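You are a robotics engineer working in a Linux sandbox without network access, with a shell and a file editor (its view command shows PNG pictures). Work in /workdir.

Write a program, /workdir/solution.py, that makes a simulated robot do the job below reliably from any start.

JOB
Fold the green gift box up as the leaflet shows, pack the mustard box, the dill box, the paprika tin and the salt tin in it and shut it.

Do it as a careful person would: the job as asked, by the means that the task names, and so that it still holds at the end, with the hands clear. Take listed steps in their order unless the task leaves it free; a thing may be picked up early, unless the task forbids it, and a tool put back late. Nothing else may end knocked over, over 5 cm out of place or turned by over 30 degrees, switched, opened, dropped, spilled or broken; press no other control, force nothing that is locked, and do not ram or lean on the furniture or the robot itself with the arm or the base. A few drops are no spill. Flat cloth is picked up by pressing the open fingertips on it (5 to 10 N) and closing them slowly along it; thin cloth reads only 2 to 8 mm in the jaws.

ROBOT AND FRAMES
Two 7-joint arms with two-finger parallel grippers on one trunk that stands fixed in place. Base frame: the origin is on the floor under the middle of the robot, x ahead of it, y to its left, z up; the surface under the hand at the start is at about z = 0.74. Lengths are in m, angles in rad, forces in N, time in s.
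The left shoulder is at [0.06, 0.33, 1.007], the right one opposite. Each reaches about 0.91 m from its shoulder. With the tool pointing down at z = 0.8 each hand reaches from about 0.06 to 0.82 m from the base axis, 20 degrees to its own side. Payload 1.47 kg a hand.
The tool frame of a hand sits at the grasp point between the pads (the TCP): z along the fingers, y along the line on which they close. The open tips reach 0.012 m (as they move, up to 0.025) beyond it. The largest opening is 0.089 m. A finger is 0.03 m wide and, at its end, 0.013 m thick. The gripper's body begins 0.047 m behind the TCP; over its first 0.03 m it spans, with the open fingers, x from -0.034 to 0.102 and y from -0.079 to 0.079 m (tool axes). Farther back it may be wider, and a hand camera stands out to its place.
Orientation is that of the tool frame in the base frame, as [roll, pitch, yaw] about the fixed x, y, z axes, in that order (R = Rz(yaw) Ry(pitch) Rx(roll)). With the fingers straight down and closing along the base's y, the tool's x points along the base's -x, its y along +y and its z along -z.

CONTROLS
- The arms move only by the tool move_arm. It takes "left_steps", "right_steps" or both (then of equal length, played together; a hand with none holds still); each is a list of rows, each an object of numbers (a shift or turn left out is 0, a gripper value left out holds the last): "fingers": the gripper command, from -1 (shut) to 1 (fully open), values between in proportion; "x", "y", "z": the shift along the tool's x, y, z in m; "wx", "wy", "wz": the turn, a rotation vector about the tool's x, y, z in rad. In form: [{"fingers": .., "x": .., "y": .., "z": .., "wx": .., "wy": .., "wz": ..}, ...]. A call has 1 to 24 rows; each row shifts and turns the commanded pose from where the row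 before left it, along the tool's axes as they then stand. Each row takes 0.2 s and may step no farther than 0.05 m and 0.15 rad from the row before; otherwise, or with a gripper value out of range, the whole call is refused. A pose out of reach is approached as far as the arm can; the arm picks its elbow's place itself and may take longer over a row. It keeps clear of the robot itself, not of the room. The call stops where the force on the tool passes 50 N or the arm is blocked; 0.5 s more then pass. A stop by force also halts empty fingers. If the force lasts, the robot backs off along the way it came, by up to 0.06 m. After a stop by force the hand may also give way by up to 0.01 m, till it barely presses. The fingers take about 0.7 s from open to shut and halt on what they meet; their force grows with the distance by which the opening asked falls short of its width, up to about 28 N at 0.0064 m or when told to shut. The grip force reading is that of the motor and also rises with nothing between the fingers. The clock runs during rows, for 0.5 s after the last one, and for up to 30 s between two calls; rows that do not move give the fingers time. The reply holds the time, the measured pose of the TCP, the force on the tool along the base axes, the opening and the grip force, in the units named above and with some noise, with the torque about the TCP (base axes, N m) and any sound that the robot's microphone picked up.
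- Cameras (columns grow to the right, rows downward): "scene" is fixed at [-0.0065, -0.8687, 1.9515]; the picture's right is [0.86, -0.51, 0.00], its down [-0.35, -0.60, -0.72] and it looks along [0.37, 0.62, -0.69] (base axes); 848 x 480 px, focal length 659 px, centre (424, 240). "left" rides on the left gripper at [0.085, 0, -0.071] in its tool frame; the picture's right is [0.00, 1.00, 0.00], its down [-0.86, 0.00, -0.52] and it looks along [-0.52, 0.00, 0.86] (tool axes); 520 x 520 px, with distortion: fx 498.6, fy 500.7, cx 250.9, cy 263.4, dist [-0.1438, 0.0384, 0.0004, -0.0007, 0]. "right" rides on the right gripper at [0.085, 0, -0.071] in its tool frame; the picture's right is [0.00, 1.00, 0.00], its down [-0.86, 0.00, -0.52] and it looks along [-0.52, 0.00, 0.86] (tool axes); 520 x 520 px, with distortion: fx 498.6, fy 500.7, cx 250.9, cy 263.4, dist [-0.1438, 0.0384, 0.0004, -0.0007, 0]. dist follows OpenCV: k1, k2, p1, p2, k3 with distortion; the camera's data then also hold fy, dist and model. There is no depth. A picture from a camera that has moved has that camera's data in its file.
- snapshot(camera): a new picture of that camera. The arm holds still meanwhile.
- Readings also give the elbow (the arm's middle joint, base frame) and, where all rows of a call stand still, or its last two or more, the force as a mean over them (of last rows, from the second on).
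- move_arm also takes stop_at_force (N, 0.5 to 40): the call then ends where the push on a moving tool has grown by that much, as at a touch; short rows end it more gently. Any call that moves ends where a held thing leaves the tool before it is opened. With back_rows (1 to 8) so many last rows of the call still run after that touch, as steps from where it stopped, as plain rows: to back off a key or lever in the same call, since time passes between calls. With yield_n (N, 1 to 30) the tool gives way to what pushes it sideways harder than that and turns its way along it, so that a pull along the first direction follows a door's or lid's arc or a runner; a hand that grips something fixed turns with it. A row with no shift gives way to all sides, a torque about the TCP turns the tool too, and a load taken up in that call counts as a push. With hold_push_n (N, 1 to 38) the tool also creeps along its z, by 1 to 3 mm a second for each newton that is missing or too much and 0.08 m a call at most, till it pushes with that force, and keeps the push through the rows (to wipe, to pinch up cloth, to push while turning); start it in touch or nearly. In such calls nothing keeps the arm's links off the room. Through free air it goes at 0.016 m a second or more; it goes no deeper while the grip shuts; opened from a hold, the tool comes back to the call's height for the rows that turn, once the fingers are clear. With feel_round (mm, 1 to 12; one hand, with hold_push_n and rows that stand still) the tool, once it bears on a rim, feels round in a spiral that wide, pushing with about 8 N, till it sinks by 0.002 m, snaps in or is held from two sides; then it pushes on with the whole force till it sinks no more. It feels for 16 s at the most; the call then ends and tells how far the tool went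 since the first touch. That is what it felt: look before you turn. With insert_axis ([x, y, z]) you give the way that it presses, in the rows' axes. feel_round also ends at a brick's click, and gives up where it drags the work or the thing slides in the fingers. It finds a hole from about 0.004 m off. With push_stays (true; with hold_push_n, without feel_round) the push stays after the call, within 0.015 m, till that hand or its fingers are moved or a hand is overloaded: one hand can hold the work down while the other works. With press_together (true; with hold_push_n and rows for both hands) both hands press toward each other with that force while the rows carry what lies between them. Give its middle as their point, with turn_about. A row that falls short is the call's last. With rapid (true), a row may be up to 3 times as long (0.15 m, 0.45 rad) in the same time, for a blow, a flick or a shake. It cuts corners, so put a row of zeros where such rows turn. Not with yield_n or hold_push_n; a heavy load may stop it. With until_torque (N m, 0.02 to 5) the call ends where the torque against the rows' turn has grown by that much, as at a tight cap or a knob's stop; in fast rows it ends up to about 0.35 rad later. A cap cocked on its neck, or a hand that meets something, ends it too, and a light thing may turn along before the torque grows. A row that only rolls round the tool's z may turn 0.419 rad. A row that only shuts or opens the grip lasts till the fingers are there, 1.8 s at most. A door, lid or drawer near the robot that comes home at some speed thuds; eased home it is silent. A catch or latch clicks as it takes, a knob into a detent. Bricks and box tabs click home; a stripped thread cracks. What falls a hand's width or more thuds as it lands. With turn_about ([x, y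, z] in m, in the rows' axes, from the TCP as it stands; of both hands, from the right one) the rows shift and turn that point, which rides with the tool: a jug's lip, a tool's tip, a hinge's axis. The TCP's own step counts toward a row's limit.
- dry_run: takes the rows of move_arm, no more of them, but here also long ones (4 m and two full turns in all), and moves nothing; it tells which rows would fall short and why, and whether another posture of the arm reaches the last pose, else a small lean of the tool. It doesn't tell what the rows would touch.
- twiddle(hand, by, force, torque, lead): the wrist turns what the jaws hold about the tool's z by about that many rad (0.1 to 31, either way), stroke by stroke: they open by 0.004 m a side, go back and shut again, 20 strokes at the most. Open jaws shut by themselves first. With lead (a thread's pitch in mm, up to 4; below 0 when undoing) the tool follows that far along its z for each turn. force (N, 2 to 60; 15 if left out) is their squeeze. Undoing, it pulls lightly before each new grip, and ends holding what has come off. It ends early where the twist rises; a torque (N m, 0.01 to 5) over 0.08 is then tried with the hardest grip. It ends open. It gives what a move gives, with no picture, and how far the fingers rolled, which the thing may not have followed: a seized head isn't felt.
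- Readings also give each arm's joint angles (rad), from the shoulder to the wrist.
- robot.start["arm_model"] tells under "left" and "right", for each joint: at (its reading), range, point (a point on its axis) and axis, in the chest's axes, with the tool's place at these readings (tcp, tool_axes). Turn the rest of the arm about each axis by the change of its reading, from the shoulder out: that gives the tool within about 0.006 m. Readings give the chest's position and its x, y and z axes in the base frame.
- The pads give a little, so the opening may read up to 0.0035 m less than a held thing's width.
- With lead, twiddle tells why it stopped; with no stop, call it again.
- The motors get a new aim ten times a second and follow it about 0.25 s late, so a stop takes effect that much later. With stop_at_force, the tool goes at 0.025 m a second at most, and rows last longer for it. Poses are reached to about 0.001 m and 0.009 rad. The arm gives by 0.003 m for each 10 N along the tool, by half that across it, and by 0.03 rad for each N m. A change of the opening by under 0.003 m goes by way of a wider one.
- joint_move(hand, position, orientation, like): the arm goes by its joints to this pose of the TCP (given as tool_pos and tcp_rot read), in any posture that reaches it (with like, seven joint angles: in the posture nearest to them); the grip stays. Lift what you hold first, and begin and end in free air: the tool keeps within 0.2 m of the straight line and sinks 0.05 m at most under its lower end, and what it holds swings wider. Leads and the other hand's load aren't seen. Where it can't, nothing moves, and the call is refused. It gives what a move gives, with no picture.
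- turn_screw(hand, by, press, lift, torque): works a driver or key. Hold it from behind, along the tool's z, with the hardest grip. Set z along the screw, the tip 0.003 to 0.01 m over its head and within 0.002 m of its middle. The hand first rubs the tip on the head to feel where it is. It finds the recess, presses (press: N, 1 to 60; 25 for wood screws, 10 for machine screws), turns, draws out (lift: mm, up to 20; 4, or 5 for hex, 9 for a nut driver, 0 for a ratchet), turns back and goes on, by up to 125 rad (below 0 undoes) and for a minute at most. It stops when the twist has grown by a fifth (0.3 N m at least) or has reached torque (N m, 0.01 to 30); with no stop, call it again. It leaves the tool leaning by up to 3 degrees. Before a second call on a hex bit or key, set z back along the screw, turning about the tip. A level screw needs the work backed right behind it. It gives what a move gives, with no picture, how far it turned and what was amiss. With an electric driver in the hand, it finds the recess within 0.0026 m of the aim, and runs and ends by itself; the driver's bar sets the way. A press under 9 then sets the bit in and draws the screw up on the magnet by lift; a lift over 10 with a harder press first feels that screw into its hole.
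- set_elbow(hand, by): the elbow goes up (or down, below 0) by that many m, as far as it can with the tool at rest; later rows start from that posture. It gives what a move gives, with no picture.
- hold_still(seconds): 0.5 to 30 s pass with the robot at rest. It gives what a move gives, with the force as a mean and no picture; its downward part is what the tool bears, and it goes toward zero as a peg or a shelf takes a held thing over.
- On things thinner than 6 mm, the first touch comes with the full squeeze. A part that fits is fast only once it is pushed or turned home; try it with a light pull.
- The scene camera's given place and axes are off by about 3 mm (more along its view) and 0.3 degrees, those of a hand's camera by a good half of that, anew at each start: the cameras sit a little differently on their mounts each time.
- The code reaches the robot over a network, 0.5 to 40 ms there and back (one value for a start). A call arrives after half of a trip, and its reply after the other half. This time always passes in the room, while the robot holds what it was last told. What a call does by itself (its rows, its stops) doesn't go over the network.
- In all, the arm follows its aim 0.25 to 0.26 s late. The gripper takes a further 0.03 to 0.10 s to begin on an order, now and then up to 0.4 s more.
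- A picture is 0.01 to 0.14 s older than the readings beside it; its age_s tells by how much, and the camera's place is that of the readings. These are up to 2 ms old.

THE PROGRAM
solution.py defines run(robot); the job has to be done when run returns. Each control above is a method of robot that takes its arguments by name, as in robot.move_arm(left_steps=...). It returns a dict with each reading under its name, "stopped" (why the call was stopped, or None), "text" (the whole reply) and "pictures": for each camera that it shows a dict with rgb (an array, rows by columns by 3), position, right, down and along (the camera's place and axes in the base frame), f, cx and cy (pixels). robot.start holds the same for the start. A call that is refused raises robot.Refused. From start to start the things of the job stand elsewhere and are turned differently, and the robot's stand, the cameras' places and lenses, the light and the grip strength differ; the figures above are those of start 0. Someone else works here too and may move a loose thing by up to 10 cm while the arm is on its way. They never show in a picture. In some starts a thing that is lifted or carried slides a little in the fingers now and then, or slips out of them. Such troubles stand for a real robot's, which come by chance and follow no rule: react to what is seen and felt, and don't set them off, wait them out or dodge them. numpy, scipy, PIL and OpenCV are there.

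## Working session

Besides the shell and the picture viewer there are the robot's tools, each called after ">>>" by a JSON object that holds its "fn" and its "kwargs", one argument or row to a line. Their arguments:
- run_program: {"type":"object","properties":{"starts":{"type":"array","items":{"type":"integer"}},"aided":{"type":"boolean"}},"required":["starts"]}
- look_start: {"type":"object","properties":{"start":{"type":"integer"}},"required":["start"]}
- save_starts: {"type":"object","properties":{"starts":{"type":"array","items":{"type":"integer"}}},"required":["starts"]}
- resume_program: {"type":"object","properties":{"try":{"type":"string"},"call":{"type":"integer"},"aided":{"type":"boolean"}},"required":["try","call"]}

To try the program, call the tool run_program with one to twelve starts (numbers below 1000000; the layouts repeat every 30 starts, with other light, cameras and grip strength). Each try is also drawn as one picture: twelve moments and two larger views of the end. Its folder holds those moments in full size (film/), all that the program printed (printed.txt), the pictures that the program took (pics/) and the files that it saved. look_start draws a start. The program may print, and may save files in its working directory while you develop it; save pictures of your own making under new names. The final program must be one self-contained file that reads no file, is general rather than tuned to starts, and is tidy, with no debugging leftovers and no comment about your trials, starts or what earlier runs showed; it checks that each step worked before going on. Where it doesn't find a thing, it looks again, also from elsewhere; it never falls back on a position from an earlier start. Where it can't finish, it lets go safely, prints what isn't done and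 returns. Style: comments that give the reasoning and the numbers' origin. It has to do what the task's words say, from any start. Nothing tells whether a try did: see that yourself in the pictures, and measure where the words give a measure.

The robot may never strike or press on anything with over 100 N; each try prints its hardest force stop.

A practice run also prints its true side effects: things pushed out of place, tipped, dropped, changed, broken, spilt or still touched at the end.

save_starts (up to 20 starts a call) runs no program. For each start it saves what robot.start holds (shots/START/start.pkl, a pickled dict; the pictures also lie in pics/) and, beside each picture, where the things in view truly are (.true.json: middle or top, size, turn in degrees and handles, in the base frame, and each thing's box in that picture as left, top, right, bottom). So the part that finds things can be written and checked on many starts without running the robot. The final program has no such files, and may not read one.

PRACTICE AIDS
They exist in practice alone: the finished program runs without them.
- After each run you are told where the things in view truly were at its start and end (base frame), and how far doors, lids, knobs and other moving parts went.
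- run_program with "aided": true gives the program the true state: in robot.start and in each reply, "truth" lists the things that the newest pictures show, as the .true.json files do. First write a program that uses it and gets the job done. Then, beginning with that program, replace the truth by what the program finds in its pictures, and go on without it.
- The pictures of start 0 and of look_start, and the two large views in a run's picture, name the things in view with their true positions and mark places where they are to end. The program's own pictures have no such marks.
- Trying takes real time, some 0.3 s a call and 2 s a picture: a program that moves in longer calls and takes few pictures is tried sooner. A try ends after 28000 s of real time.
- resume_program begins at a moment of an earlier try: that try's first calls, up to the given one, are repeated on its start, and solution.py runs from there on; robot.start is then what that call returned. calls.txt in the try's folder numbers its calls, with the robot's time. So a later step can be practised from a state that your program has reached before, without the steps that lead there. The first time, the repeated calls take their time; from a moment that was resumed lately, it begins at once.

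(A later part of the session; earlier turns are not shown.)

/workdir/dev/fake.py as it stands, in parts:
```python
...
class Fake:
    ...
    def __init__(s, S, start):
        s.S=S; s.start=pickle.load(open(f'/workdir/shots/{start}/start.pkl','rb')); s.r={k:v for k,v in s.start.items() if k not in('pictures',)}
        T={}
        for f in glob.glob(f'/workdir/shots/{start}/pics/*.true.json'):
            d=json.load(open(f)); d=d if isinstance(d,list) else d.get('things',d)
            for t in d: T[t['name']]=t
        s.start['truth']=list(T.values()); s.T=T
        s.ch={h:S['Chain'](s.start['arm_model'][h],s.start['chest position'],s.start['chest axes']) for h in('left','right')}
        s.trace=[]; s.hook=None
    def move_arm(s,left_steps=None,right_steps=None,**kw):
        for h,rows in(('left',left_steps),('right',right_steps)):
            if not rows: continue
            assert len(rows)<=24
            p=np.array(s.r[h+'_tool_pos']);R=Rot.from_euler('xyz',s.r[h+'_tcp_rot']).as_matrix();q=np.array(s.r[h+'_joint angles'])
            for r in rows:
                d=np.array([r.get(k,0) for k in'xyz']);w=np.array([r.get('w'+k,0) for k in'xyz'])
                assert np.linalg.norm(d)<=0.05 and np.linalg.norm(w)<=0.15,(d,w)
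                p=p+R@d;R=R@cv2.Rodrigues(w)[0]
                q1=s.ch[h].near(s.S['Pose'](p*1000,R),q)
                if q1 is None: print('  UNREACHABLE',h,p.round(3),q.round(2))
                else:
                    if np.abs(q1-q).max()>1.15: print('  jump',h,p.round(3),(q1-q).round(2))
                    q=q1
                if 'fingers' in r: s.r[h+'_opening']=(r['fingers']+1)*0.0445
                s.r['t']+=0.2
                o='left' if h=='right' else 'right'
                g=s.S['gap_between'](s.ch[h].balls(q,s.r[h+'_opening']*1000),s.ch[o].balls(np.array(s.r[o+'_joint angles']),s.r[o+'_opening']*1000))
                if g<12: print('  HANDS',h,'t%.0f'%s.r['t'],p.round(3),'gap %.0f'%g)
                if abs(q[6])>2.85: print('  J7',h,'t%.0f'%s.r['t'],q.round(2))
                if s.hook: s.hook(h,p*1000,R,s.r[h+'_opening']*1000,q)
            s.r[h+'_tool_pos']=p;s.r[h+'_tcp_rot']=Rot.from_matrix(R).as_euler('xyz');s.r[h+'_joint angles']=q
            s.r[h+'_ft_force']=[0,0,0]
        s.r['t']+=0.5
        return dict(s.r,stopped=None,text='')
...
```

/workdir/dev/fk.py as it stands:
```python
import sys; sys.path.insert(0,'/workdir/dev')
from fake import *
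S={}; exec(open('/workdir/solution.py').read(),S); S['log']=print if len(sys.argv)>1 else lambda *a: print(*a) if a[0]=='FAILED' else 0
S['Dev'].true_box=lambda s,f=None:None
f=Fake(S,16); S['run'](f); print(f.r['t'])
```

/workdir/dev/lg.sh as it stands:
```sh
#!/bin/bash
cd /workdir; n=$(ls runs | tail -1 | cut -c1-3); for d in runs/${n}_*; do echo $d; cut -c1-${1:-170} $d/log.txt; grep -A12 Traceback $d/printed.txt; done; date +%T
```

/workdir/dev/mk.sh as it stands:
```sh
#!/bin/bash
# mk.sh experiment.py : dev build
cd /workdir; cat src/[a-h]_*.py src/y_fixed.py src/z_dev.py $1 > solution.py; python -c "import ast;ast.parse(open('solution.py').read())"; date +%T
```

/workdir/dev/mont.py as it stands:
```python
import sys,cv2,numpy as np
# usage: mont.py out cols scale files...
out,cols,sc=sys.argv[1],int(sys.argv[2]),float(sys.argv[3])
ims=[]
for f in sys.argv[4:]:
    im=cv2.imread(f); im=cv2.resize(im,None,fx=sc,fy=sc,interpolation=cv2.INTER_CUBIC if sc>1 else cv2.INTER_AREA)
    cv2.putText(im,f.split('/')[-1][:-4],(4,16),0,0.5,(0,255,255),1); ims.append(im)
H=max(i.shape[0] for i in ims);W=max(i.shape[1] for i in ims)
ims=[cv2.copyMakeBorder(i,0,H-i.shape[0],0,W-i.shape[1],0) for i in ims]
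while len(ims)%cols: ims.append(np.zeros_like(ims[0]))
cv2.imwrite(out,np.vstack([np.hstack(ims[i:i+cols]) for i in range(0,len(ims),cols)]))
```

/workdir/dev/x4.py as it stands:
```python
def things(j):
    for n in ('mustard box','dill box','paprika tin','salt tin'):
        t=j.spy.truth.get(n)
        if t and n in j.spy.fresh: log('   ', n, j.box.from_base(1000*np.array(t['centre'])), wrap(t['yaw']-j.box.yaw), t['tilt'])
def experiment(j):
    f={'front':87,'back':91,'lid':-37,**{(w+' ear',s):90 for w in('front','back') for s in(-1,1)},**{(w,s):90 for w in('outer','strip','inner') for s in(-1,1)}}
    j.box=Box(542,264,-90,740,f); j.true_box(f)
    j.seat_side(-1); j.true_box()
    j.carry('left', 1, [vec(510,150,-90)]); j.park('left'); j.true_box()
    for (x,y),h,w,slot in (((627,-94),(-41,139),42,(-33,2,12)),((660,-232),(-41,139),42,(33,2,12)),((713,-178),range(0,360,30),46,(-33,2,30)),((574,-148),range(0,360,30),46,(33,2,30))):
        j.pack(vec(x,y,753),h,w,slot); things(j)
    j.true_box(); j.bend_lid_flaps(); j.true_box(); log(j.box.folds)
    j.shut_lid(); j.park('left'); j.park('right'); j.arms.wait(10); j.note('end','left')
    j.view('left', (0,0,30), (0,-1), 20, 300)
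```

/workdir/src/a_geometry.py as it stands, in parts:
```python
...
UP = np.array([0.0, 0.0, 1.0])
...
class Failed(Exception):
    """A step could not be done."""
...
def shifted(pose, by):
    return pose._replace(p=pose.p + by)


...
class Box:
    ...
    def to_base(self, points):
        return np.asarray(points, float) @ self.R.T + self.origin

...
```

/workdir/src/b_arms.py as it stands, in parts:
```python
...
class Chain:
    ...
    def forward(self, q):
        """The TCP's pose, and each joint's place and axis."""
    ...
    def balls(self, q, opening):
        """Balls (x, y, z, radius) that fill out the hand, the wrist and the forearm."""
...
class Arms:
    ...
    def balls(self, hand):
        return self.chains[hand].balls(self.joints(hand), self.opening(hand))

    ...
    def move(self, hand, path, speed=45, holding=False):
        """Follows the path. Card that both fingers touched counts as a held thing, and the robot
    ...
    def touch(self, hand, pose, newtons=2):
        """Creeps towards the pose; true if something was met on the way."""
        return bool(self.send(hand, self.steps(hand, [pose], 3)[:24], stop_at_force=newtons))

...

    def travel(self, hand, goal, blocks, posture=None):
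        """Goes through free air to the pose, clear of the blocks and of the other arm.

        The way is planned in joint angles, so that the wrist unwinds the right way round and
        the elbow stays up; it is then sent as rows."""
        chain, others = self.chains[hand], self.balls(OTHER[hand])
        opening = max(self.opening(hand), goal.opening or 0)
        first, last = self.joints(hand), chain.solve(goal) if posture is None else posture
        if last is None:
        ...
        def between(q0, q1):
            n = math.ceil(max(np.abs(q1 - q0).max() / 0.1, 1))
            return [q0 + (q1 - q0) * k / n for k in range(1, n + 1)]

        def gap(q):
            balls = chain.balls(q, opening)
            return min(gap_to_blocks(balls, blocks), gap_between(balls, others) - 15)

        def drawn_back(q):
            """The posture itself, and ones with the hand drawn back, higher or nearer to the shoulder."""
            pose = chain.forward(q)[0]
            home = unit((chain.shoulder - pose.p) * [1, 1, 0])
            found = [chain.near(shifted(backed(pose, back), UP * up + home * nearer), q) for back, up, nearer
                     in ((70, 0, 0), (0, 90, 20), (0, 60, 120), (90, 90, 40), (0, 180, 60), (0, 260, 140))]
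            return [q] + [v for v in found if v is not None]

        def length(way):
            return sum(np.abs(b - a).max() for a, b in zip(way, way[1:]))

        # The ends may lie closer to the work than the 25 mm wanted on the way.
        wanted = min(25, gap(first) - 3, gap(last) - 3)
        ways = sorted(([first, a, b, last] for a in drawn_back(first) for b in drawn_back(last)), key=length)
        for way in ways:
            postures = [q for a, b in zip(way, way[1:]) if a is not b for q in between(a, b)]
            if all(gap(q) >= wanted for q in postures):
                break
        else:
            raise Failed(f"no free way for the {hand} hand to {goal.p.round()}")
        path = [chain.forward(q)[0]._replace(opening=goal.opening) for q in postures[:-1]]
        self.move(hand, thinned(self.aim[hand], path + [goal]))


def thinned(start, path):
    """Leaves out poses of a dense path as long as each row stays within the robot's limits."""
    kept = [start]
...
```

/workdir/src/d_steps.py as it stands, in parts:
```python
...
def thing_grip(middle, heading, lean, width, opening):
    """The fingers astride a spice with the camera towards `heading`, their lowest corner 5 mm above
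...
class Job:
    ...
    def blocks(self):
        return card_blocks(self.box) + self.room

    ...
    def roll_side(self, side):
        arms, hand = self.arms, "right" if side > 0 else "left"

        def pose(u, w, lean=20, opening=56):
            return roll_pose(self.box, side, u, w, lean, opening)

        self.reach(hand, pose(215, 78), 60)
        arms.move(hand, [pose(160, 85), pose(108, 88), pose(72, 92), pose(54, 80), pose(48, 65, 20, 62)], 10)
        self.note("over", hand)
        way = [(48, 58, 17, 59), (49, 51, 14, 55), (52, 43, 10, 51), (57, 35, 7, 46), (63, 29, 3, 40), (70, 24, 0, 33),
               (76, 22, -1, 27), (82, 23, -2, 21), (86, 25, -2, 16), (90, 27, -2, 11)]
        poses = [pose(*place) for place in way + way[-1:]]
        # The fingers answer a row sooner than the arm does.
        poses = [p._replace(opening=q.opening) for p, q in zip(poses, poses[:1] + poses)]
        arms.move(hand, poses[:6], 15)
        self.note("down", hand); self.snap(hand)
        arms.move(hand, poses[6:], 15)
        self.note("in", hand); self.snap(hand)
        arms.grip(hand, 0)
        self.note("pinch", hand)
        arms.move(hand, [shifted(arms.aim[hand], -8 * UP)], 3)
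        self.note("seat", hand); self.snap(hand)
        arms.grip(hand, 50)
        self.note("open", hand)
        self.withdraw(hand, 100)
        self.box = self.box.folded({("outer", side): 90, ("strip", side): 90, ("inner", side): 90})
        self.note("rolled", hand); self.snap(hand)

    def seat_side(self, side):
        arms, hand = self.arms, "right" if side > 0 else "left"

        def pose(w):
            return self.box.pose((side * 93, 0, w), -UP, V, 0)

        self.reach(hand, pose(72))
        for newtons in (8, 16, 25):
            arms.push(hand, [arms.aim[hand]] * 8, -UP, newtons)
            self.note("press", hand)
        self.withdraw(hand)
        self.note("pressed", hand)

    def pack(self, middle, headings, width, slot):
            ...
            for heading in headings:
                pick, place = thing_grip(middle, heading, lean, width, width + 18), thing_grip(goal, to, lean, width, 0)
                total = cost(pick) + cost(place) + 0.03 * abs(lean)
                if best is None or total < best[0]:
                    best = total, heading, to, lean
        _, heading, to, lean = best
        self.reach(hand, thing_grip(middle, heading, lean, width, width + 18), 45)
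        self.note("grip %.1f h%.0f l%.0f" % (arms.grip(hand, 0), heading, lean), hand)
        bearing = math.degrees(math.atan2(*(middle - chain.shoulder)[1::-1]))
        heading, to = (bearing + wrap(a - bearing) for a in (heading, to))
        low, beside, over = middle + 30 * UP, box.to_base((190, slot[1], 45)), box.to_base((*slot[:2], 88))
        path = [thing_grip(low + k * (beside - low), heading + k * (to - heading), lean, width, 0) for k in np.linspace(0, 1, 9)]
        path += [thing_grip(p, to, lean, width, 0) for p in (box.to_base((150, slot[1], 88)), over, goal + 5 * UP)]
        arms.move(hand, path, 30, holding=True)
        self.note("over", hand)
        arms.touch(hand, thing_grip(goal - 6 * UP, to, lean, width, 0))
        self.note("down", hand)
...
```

View /workdir/runs/025_start16/film.png

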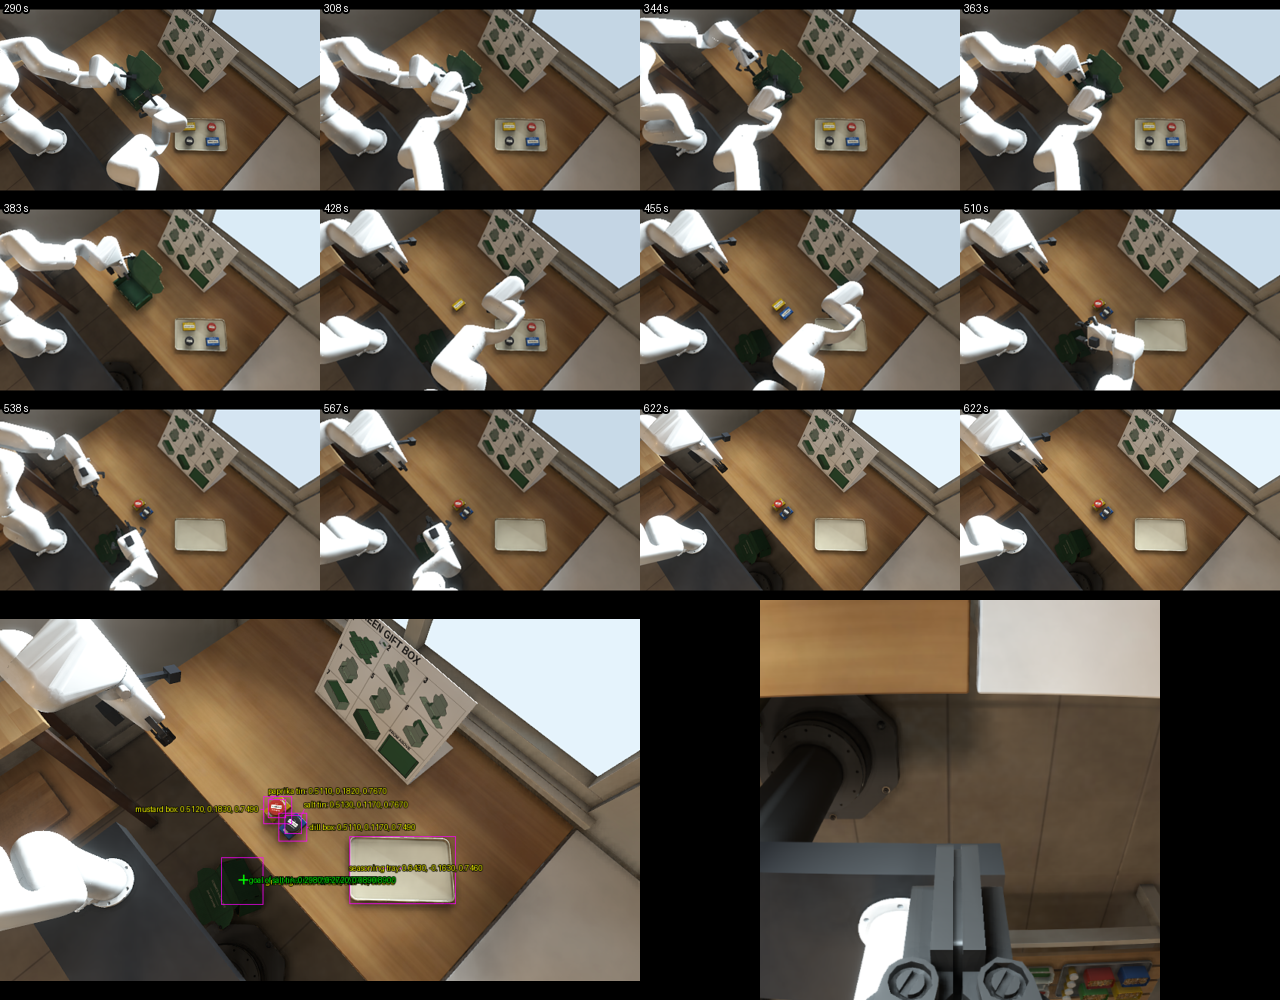

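```bash
cd /workdir; sed -i 's/if g<12: print/if g<s.hands: print/; s/s.trace=\[\]; s.hook=None/s.trace=[]; s.hook=None; s.hands=float(os.environ.get("HANDS",12))/' dev/fake.py; HANDS=50 python dev/fk.py | tail -32; python dev/mont.py dev/m.png 4 0.9 runs/025_start16/pics/*right.png
```

```text
  HANDS left t195 [0.5 0.1 0.9] gap 16
  HANDS left t195 [0.5 0.1 0.9] gap 17
  HANDS left t195 [0.5 0.1 0.9] gap 18
  HANDS left t195 [0.5 0.1 0.9] gap 20
  HANDS left t196 [0.5 0.1 0.9] gap 22
  HANDS left t196 [0.5 0.1 0.9] gap 25
  HANDS left t196 [0.5 0.1 0.9] gap 27
  HANDS left t196 [0.5 0.1 0.9] gap 29
  HANDS left t196 [0.5 0.1 0.9] gap 30
  HANDS left t197 [0.5 0.1 0.9] gap 31
  HANDS left t197 [0.5 0.1 0.9] gap 34
  HANDS left t197 [0.5 0.1 0.9] gap 35
  HANDS left t198 [0.5 0.1 0.9] gap 37
  HANDS left t198 [0.5 0.1 0.9] gap 41
  HANDS left t199 [0.5 0.1 0.9] gap 43
  HANDS left t199 [0.5 0.1 0.9] gap 44
  HANDS left t199 [0.5 0.1 0.8] gap 46
  HANDS left t199 [0.5 0.1 0.8] gap 47
  HANDS left t200 [0.5 0.1 0.8] gap 47
  HANDS left t200 [0.5 0.1 0.8] gap 45
  HANDS left t200 [0.5 0.1 0.8] gap 36
  HANDS left t200 [0.5 0.1 0.8] gap 29
  HANDS left t201 [0.5 0.1 0.8] gap 26
  HANDS left t201 [0.5 0.1 0.8] gap 28
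  HANDS left t201 [0.5 0.1 0.8] gap 29
  HANDS left t202 [0.5 0.1 0.8] gap 30
  HANDS left t202 [0.5 0.1 0.8] gap 30
  HANDS left t202 [0.5 0.1 0.8] gap 30
  HANDS left t202 [0.5 0.1 0.8] gap 29
  HANDS left t203 [0.5 0.1 0.9] gap 32
  HANDS left t203 [0.5 0.1 0.9] gap 47
229.29999999999748
```

View /workdir/dev/m.png

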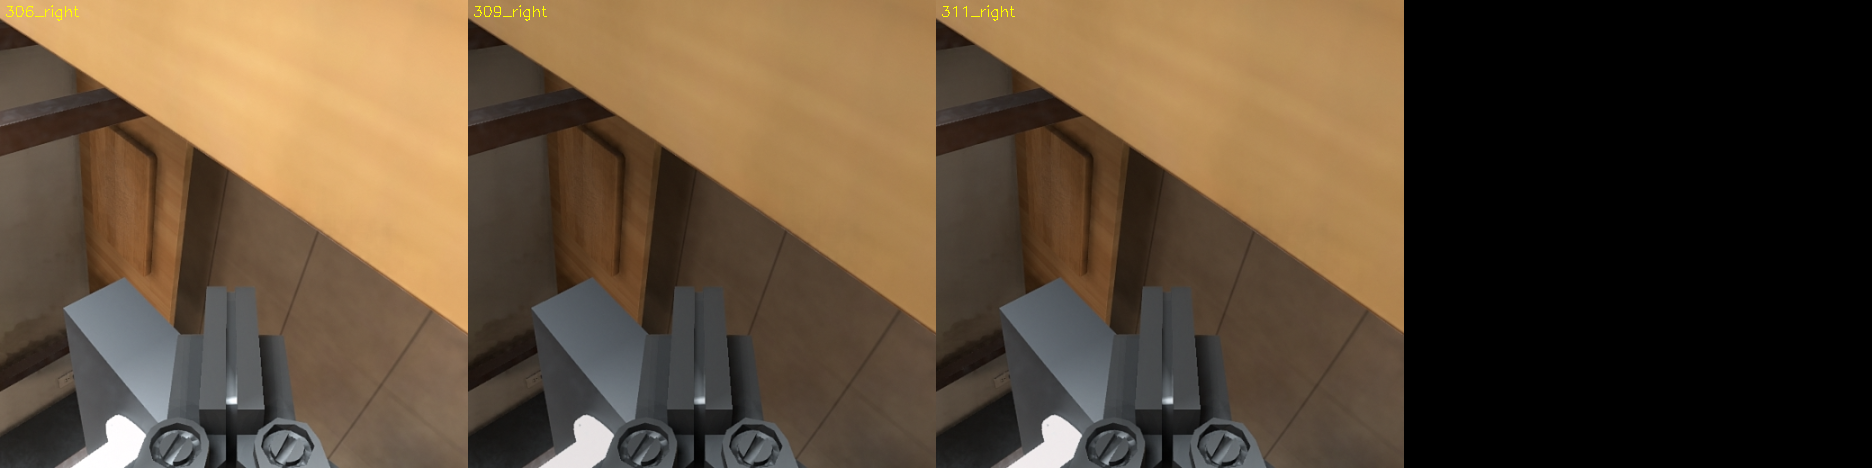

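```bash
cd /workdir
python - <<'E'
s=open('src/b_arms.py').read()
s=s.replace("def travel(self, hand, goal, blocks, posture=None):","def travel(self, hand, goal, blocks, posture=None, holding=False):")
old=s[s.index("        # The ends may lie closer to the work"):s.index("        path = [chain.forward(q)[0]._replace(opening=goal.opening)")]
new='''        # The ends may lie closer to the work than the 25 mm wanted on the way.
        ends = [(chain.forward(q)[0].p, gap(q) - 3) for q in (first, last)]

        def clear(q):
            p = chain.forward(q)[0].p
            return gap(q) >= min(25, *(least + 0.1 * np.linalg.norm(p - end) for end, least in ends))

        ways = sorted(([first, a, b, last] for a in drawn_back(first) for b in drawn_back(last)), key=length)
        for way in ways:
            postures = [q for a, b in zip(way, way[1:]) if a is not b for q in between(a, b)]
            if all(map(clear, postures)):
                break
        else:
            raise Failed(f"no free way for the {hand} hand to {goal.p.round()}")
'''
s=s.replace(old,new)
s=s.replace("self.move(hand, thinned(self.aim[hand], path + [goal]))","self.move(hand, thinned(self.aim[hand], path + [goal]), holding=holding)")
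s=s.replace("n = math.ceil(max(np.abs(q1 - q0).max() / 0.1, 1))","n = math.ceil(max(np.abs(q1 - q0).max() / 0.05, 1))")
open('src/b_arms.py','w').write(s)
s=open('src/d_steps.py').read()
old=s[s.index("        bearing = math.degrees(math.atan2"):s.index('        self.note("over", hand)\n        arms.touch(hand, thing_grip')]
new='''        arms.move(hand, [shifted(arms.aim[hand], 40 * UP)], 20, holding=True)
        arms.travel(hand, thing_grip(box.to_base((*slot[:2], 92)), to, lean, width, 0), self.blocks(), holding=True)
        arms.move(hand, [thing_grip(goal + 5 * UP, to, lean, width, 0)], 20, holding=True)
'''
s=s.replace(old,new)
s=s.replace("for newtons in (8, 16, 25):","for newtons in (12,):")
open('src/d_steps.py','w').write(s)
s=open('dev/fk.py').read()
s=s.replace("f=Fake(S,16);","""f=Fake(S,16)
J=[]; init=S['Dev'].__init__
def ini(s,r): init(s,r); J.append(s)
S['Dev'].__init__=ini
worst={}
def hook(h,p,R,o,q):
    g=S['gap_to_blocks'](f.ch[h].balls(q,o)[[0,1,2,3,4,8,9,10,11,15,16,17,18,19,20,21,22,23]],J[0].blocks())
    if g<5: worst[h]=min(worst.get(h,99),g)
f.hook=hook
note=S['Dev'].note
def nt(s,tag,h):
    if worst: print('  BODY near card before',tag,{k:round(v) for k,v in worst.items()})
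    worst.clear(); note(s,tag,h)
S['Dev'].note=nt
""").replace("\n S['run']","\nS['run']")
open('dev/fk.py','w').write(s)
E
dev/mk.sh dev/x4.py; python dev/fk.py
```

```text
13:24:29
  BODY near card before down {'right': 2}
  BODY near card before packed {'right': 2}
  BODY near card before down {'right': 2}
  BODY near card before packed {'right': 2}
  BODY near card before upright {'right': 0}
  BODY near card before wing 160 {'left': -4}
  BODY near card before wing pinched {'left': 0}
  BODY near card before wing 160 {'right': -4}
  BODY near card before wing pinched {'right': 0}
  BODY near card before stop {'right': 3}
  BODY near card before closing {'left': -14}
  BODY near card before closing {'left': -15}
  BODY near card before pressed {'left': -25}
  BODY near card before flush {'left': -28}
  BODY near card before shut {'left': -25}
225.9999999999976
```

>>> {"fn": "resume_program", "kwargs": {
  "try": "024_start16",
  "call": 169,
  "aided": true
}}

```text
start 16: the program ran to its end; ended at 640 s after 110 calls; force stops 0; side effects: none; picture: runs/026_start16/film.png
truly, at the start (base frame, m): green gift box middle [0.526, 0.138, 0.741], turned 35.0 degrees; mustard box middle [0.627, -0.094, 0.753], turned -41.0 degrees; green gift box inside top [0.524, 0.141, 0.743], turned 35.0 degrees; dill box middle [0.66, -0.232, 0.753], turned -41.0 degrees; paprika tin middle [0.713, -0.178, 0.753], turned -50.0 degrees; salt tin middle [0.574, -0.148, 0.753], turned -50.0 degrees; green gift box left back ear middle [0.379, 0.138, 0.741], turned to 0.0 degrees (shut 90.0, open 0.0); green gift box back wall middle [0.476, 0.209, 0.741], turned to -0.0 degrees (shut 90.0, open 0.0); green gift box left outer wall middle [0.421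, 0.063, 0.741], turned to -0.0 degrees (shut 90.0, open 0.0); green gift box left lid wing middle [0.337, 0.216, 0.741], turned to -0.0 degrees (shut 90.0, open 0.0); green gift box lid middle [0.426, 0.279, 0.741], turned to -0.0 degrees (shut 90.0, open 0.0); green gift box left wall top middle [0.393, 0.044, 0.741], turned to -0.0 degrees (shut 90.0, open 0.0); green gift box left inner wall middle [0.366, 0.024, 0.741], turned to -0.0 degrees (shut 90.0, open 0.0); green gift box left front ear middle [0.478, -0.001, 0.741], turned to -0.0 degrees (shut 90.0, open 0.0); green gift box front wall middle [0.576, 0.067, 0.741], turned to 0.0 degrees (shut 90.0, open 0.0); green gift box right back ear middle [0.574, 0.277, 0.741], turned to 0.0 degrees (shut 90.0, open 0.0)
truly, at the end (base frame, m): green gift box middle [0.512, 0.153, 0.741], turned -90.0 degrees; green gift box lid middle [0.512, 0.153, 0.8], turned to 90.9 degrees (shut 90.0, open 0.0); green gift box left wall top middle [0.512, 0.248, 0.803], turned to 81.0 degrees (shut 90.0, open 0.0); green gift box right wall top middle [0.513, 0.058, 0.803], turned to 84.7 degrees (shut 90.0, open 0.0); green gift box front wall middle [0.455, 0.152, 0.772], turned to 89.1 degrees (shut 90.0, open 0.0); green gift box tuck flap middle [0.458, 0.152, 0.771], turned to 88.7 degrees (shut 90.0, open 0.0); green gift box left lid wing middle [0.512, 0.235, 0.779], turned to 103.0 degrees (shut 90.0, open 0.0); green gift box right lid wing middle [0.513, 0.071, 0.779], turned to 103.3 degrees (shut 90.0, open 0.0); green gift box back wall middle [0.568, 0.153, 0.772], turned to 91.3 degrees (shut 90.0, open 0.0); green gift box left inner wall middle [0.512, 0.244, 0.774], turned to 98.2 degrees (shut 90.0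, open 0.0); green gift box right inner wall middle [0.513, 0.061, 0.773], turned to 94.6 degrees (shut 90.0, open 0.0); green gift box left front ear middle [0.48, 0.248, 0.771], turned to 89.5 degrees (shut 90.0, open 0.0); green gift box right front ear middle [0.481, 0.057, 0.771], turned to 89.5 degrees (shut 90.0, open 0.0); green gift box left outer wall middle [0.512, 0.251, 0.772], turned to 89.6 degrees (shut 90.0, open 0.0); green gift box right outer wall middle [0.513, 0.054, 0.772], turned to 89.6 degrees (shut 90.0, open 0.0); seasoning tray middle [0.643, -0.163, 0.746], turned -44.0 degrees
truly, parts that move: green gift box left back ear turns from 90 (shut) to 0 (open) degrees: 0 at the start, 0 to 89.5 on the way, 89.5 at the end; green gift box back wall turns from 90 (shut) to 0 (open) degrees: -0 at the start, -0 to 91.3 on the way, 91.3 at the end; green gift box left outer wall turns from 90 (shut) to 0 (open) degrees: -0 at the start, -0 to 89.6 on the way, 89.6 at the end; green gift box left lid wing turns from 90 (shut) to 0 (open) degrees: -0 at the start, -0 to 172 on the way, 103 at the end; green gift box lid turns from 90 (shut) to 0 (open) degrees: -0 at the start, -37.6 to 90.9 on the way, 90.9 at the end; green gift box left wall top turns from 90 (shut) to 0 (open) degrees: -0 at the start, -0 to 81 on the way, 81 at the end; green gift box left inner wall turns from 90 (shut) to 0 (open) degrees: -0 at the start, -0 to 100.4 on the way, 98.2 at the end; green gift box left front ear turns from 90 (shut) to 0 (open) degrees: -0 at the start, -0 to 89.5 on the way, 89.5 at the end
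```

```bash
cd /workdir; dev/lg.sh 200 | grep -v "tin \[\|box \["
```

```text
runs/026_start16
   TEXT left joints allow a turn about the tool's z of: [4.189, -3.84] 
   TEXT heard: click, click ['stopped', 'text', 't', "left joints allow a turn about the tool's z of", 'heard', 'truth', 'pictures']
3 press l -92,1,64 e 0,0,10 F 0,-3,10 o0 H0 box 0,1,0,0 fw=87 l=-37 lwt=81 rwt=80 liw=98 low=90 row=90 lbe=90 bw=91
4 pressed l -92,-2,127 e 0,0,0 F 0,1,1 o0 H-0 box 0,1,0,0 
7 grip 2.8 l -1,-57,30 e 0,0,0 F 0,0,0 o3 H0 box 0,0,0,0 fw=90
10 carried l 1,-55,101 e 0,1,-0 F 0,-1,0 o45 H0 box 1,1,0,0 
   TEXT right joints allow a turn about the tool's z of: [2.443, -4.538] 
14 grip 41.8 h-41 l0 r 244,116,9 e 0,0,-0 F 0,0,0 o42 H0 box 0,0,0,0 
18 over r -32,0,12 e 0,-1,-0 F 0,1,1 o42 H0 box -2,0,1,0 
   TEXT stopped in row 4 (right hand): the force on the tool changed by as much as was asked; the commanded pose now lies on the row's line, as far along as the tool got 
19 down r -34,2,8 e 0,0,0 F 0,0,-1 o42 H0 box -4,0,0,0 
21 packed r -33,3,94 e 0,1,0 F 0,1,-0 o48 H0 box -7,0,0,0 
25 grip 41.2 h-41 l0 r 381,149,10 e 0,0,0 F 0,0,0 o41 H-0 box -7,0,0,0 
29 over r 31,3,18 e -2,1,5 F 0,-2,9 o41 H-0 box -7,1,0,0 rwt=83
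30 down r 32,3,19 e 0,0,0 F 0,-1,3 o41 H0 box -7,1,0,0 rwt=85
32 packed r 35,3,104 e 3,0,-1 F 0,0,-2 o48 H0 box -7,1,0,0 
36 grip 45.9 h0 l0 r 328,201,8 e 0,0,-1 F 0,0,0 o46 H-0 box -7,1,0,0 
41 over r -33,2,32 e 0,0,1 F 0,0,-1 o46 H0 box -7,1,0,0 
42 down r -33,2,25 e 0,0,0 F 0,0,0 o46 H0 box -7,1,0,0 
44 packed r -32,2,110 e 0,0,-0 F 1,1,-0 o52 H-0 box -7,1,0,0 
48 grip 45.7 h30 l0 r 299,62,9 e 1,0,0 F 0,0,0 o46 H-0 box -7,1,0,0 
52 over r 33,1,31 e 0,0,0 F 1,0,-1 o46 H0 box -7,1,0,0 
53 down r 32,3,26 e 0,0,0 F 0,1,0 o46 H-0 box -7,1,0,0 
55 packed r 33,1,113 e 0,-1,0 F 1,-1,-1 o52 H0 box -7,1,0,0 
59 grip 3.0 r 72,95,114 e 0,0,-0 F 0,0,0 o3 H0 box 0,0,0,0 
60 upright r 76,56,129 e 0,0,1 F 0,0,-0 o3 H0 box 3,1,0,1 l=-2
63 wing 75 l -103,44,129 e -1,-1,0 F -2,2,-1 o38 H-1 box 8,-3,3,1 llw=59 rlw=4
   TEXT stopped in row 9 (left hand): the held thing left the tool; the commanded pose is now the measured one 
   STOP stopped in row 9 (left hand): the held thing left the tool; the commanded pose i
65 wing 160 l -63,52,128 e 0,0,-0 F -1,-1,0 o11 H-0 box 3,1,0,1 llw=161 rlw=-0
66 wing pinched l -63,55,129 e -1,0,0 F -3,-2,-0 o6 H-1 box 3,1,0,1 llw=172
71 wing 75 r 103,46,128 e 1,0,-0 F 2,2,-2 o38 H1 box 1,-1,-1,1 l=-3 rlw=66
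72 wing 160 r 62,53,129 e 0,0,-0 F 0,1,1 o10 H0 box 4,0,0,1 rlw=168
73 wing pinched r 63,55,128 e 0,0,-1 F 0,0,2 o7 H0 box 3,0,0,0 rlw=172
74 opened l -63,39,129 e 0,0,0 F -1,0,-0 o89 H1 box 4,0,-1,0 l=-2 llw=104
75 left lid l -169,39,158 e 0,0,0 F 0,0,-0 o89 H-0 box 4,0,-1,0 
79 tuck l -14,31,171 e 1,1,4 F 0,1,4 o0 H0 box 4,-1,0,0 tf=105
84 forward r 63,13,112 e 0,0,-0 F 0,0,1 o7 H0 box 4,0,0,0 l=38 tf=60
85 back r 63,41,125 e 1,1,-1 F 0,1,2 o7 H-0 box 4,2,-1,0 l=11
86 opened r 63,25,123 e 0,0,0 F 0,0,-0 o89 H0 box 3,2,0,0 l=6 rlw=104
87 left lid r 169,21,151 e 0,1,0 F 0,0,1 o89 H-0 box 3,2,0,0 
{'front': 89.5, 'back': 91.3, 'lid': 6.2, ('front ear', -1): 90, ('front ear', 1): 90, ('back ear', -1): 89.5, ('back ear', 1): 90, ('outer', -1): 89.6, ('outer', 1): 89.6, ('strip', -1): 81.0, ('stri
91 stop r -7,72,39 e 0,0,-1 F 0,1,1 o0 H1 box 0,-1,0,0 
94 closing l 0,-16,123 e 0,-3,1 F 0,0,2 o56 H-0 box 0,-1,0,0 l=44 tf=90
   TEXT taken 
96 closing l 1,-19,100 e 1,-4,0 F 1,-3,2 o57 H0 box 0,1,0,0 l=59 tf=110
98 closing l 1,-24,86 e 1,-3,1 F 0,-3,3 o57 H0 box 0,1,0,0 l=66 tf=104
100 pressed l 1,-51,72 e 1,-1,2 F 0,2,4 o89 H1 box 0,-2,0,0 l=81 tf=98
101 flush l 1,-52,61 e 1,-2,2 F -1,1,2 o89 H1 box 0,-2,0,0 l=91 tf=89
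102 shut l 1,-51,141 e 1,0,1 F 0,0,-0 o89 H-1 box 0,-2,0,0 
106 end l -246,-114,277 e 1,0,-0 F 0,0,-0 o89 H0 box 0,-2,0,0 
109 view l 0,-36,214 e 0,0,0 F 0,-1,0 o89 H0 box 0,-2,0,0 riw=95
13:33:45
```

```bash
cd /workdir
ls runs/026_start16/pics/*.png; python dev/mont.py dev/m.png 4 0.9 runs/026_start16/pics/*right.png runs/026_start16/pics/*left.png; cp -r src /workdir/dev/src_026
```

```text
runs/026_start16/pics/314_right.png
runs/026_start16/pics/316_right.png
runs/026_start16/pics/318_right.png
runs/026_start16/pics/329_left.png
runs/026_start16/pics/330_scene.png
```

View /workdir/dev/m.png

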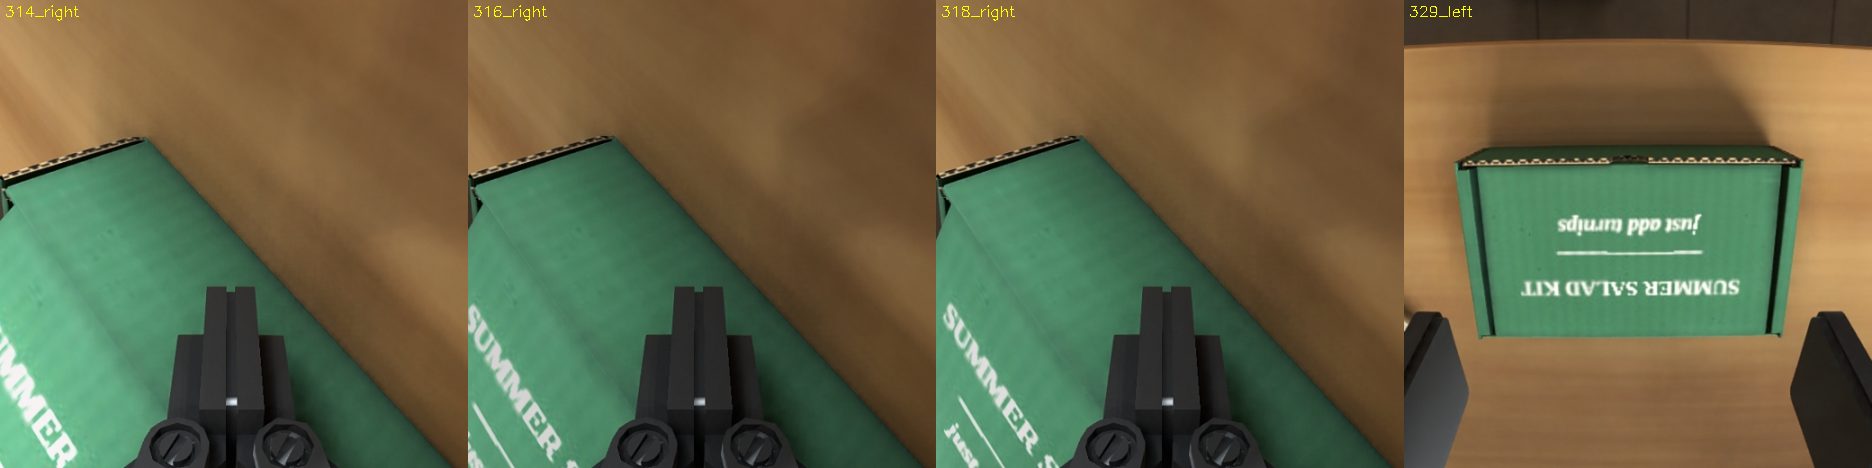

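View /workdir/runs/026_start16/film.png

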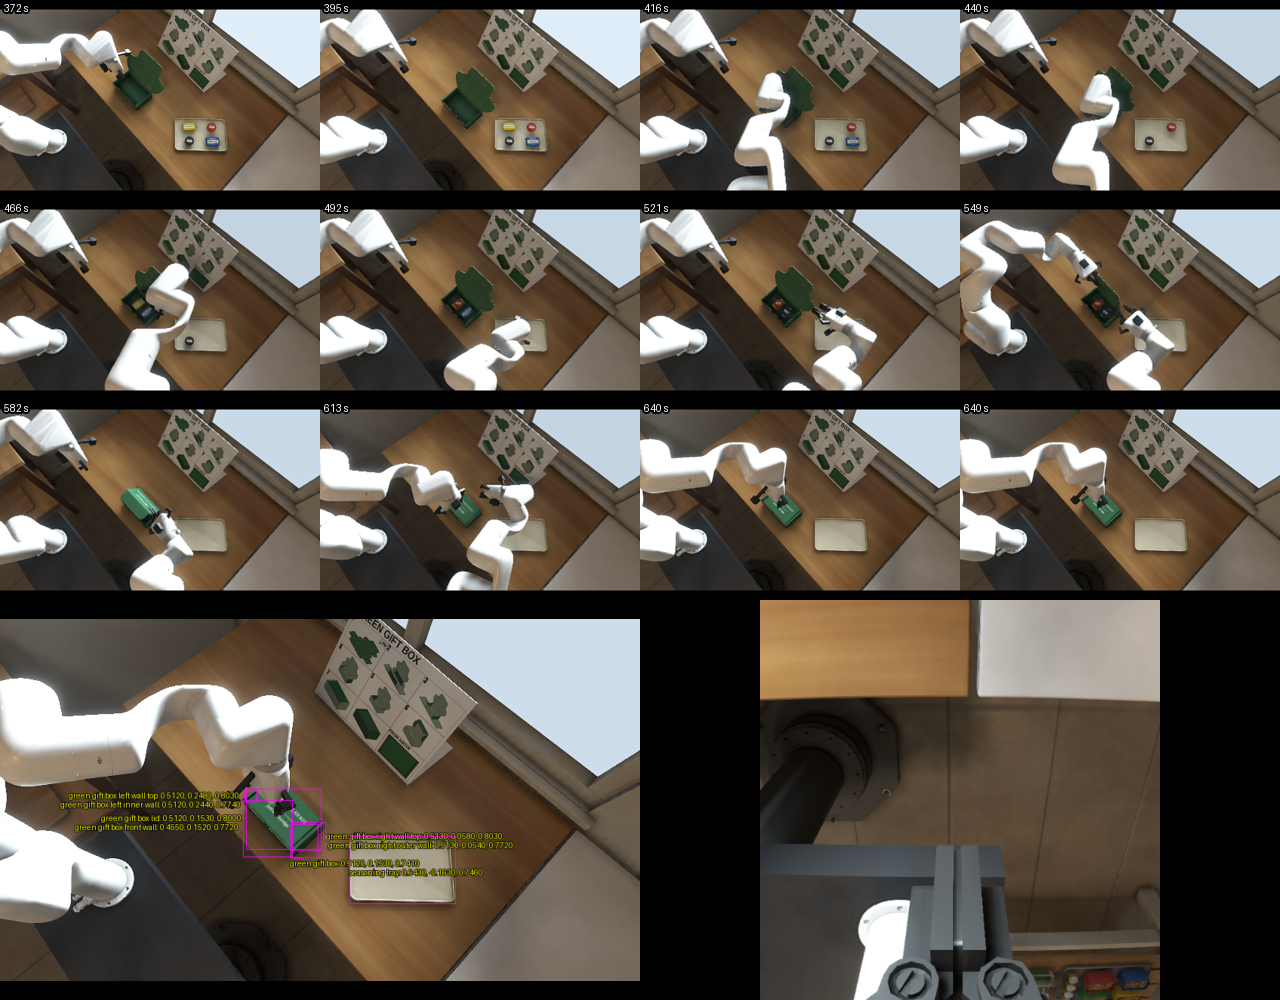

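```bash
cd /workdir; cat dev/ortho.py | head -20; cat shots/3/pics/000_right.json; cat > dev/data.py <<'E'
import pickle, json, glob, numpy as np, cv2
def load(s):
    st=pickle.load(open(f'/workdir/shots/{s}/start.pkl','rb')); T={}
    for f in glob.glob(f'/workdir/shots/{s}/pics/*.true.json'):
        d=json.load(open(f)); d=d if isinstance(d,list) else d.get('things',d)
        for t in d: T[t['name']]=t
    return st,T
E
python - <<'E'
import sys; sys.path.insert(0,'/workdir/dev')
from data import *
st,T=load(3)
for c,p in st['pictures'].items(): print(c,{k:(v if k!='rgb' else v.shape) for k,v in p.items()})
ims=[]
for s in range(30):
    st,T=load(s); ims.append(cv2.resize(st['pictures']['right']['rgb'][:,:,::-1],(260,260),interpolation=cv2.INTER_AREA))
cv2.imwrite('/workdir/dev/m.png',np.vstack([np.hstack(ims[i:i+6]) for i in range(0,30,6)]))
E
```

```text
import cv2,numpy as np,json,glob
def proj(c,P):
    R=np.array([c['right'],c['down'],c['along']]); q=(P-np.array(c['position']))@R.T
    x,y=q[...,0]/q[...,2],q[...,1]/q[...,2]
    if 'dist' in c:
        k1,k2,p1,p2,k3=c['dist']; r2=x*x+y*y; a=1+k1*r2+k2*r2*r2+k3*r2**3
        x,y=x*a+2*p1*x*y+p2*(r2+2*x*x), y*a+p1*(r2+2*y*y)+2*p2*x*y
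        x=np.where(r2>1.2,1e3,x)
    return np.stack([c['cx']+c['f']*x,c['cy']+c.get('fy',c['f'])*y],-1)
if __name__=='__main__':
    fs=sorted(glob.glob('runs/005_start0/pics/*left.png'))[5:]
    yaw=np.radians(-97.4); ex=np.array([np.cos(yaw),np.sin(yaw),0]); ey=np.array([-np.sin(yaw),np.cos(yaw),0])
    o=np.array([0.528,0.245,0.743]); s=0.0003
    u=np.arange(-0.24,0.24,s); v=np.arange(0.30,-0.13,-s)
    U,V=np.meshgrid(u,v); P=o+U[...,None]*ex+V[...,None]*ey
    out=np.zeros(U.shape+(3,),np.uint8); best=np.full(U.shape,1e9)
    for f in fs:
        c=json.load(open(f[:-3]+'json')); im=cv2.imread(f); px=proj(c,P).astype(np.float32)
        w=cv2.remap(im,px[...,0],px[...,1],cv2.INTER_CUBIC)
        d=np.hypot(px[...,0]-260,px[...,1]-230)*np.linalg.norm(P-c['position'],axis=-1)
{"position": [0.2855, -0.2786, 1.1461], "right": [0.0004, 1.0, 0.0004], "down": [0.8555, -0.0006, 0.5179], "along": [0.5179, 0.0002, -0.8555], "f": 498.6, "cx": 250.9, "cy": 263.4, "fy": 500.7, "dist": [-0.1438, 0.0384, 0.0004, -0.0007, 0], "model": "radial", "age_s": 0.022}scene {'position': array([0.328 , 0.1803, 1.7747]), 'right': array([-0.6963, -0.7178,  0.    ]), 'down': array([-0.6841,  0.6636, -0.3026]), 'along': array([ 0.2172, -0.2107, -0.9531]), 'f': 505.8, 'cx': 424.0, 'cy': 240.0, 'age_s': 0.034, 'rgb': (480, 848, 3)}
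right {'position': array([ 0.2855, -0.2786,  1.1461]), 'right': array([4.e-04, 1.e+00, 4.e-04]), 'down': array([ 8.555e-01, -6.000e-04,  5.179e-01]), 'along': array([ 5.179e-01,  2.000e-04, -8.555e-01]), 'f': 498.6, 'cx': 250.9, 'cy': 263.4, 'fy': 500.7, 'dist': array([-0.1438,  0.0384,  0.0004, -0.0007,  0.    ]), 'model': 'radial', 'age_s': 0.022, 'rgb': (520, 520, 3)}
left {'position': array([0.369 , 0.0916, 1.1208]), 'right': array([7.e-04, 1.e+00, 2.e-04]), 'down': array([ 8.555e-01, -6.000e-04,  5.177e-01]), 'along': array([ 5.177e-01, -2.000e-04, -8.555e-01]), 'f': 498.6, 'cx': 250.9, 'cy': 263.4, 'fy': 500.7, 'dist': array([-0.1438,  0.0384,  0.0004, -0.0007,  0.    ]), 'model': 'radial', 'age_s': 0.019, 'rgb': (520, 520, 3)}
```

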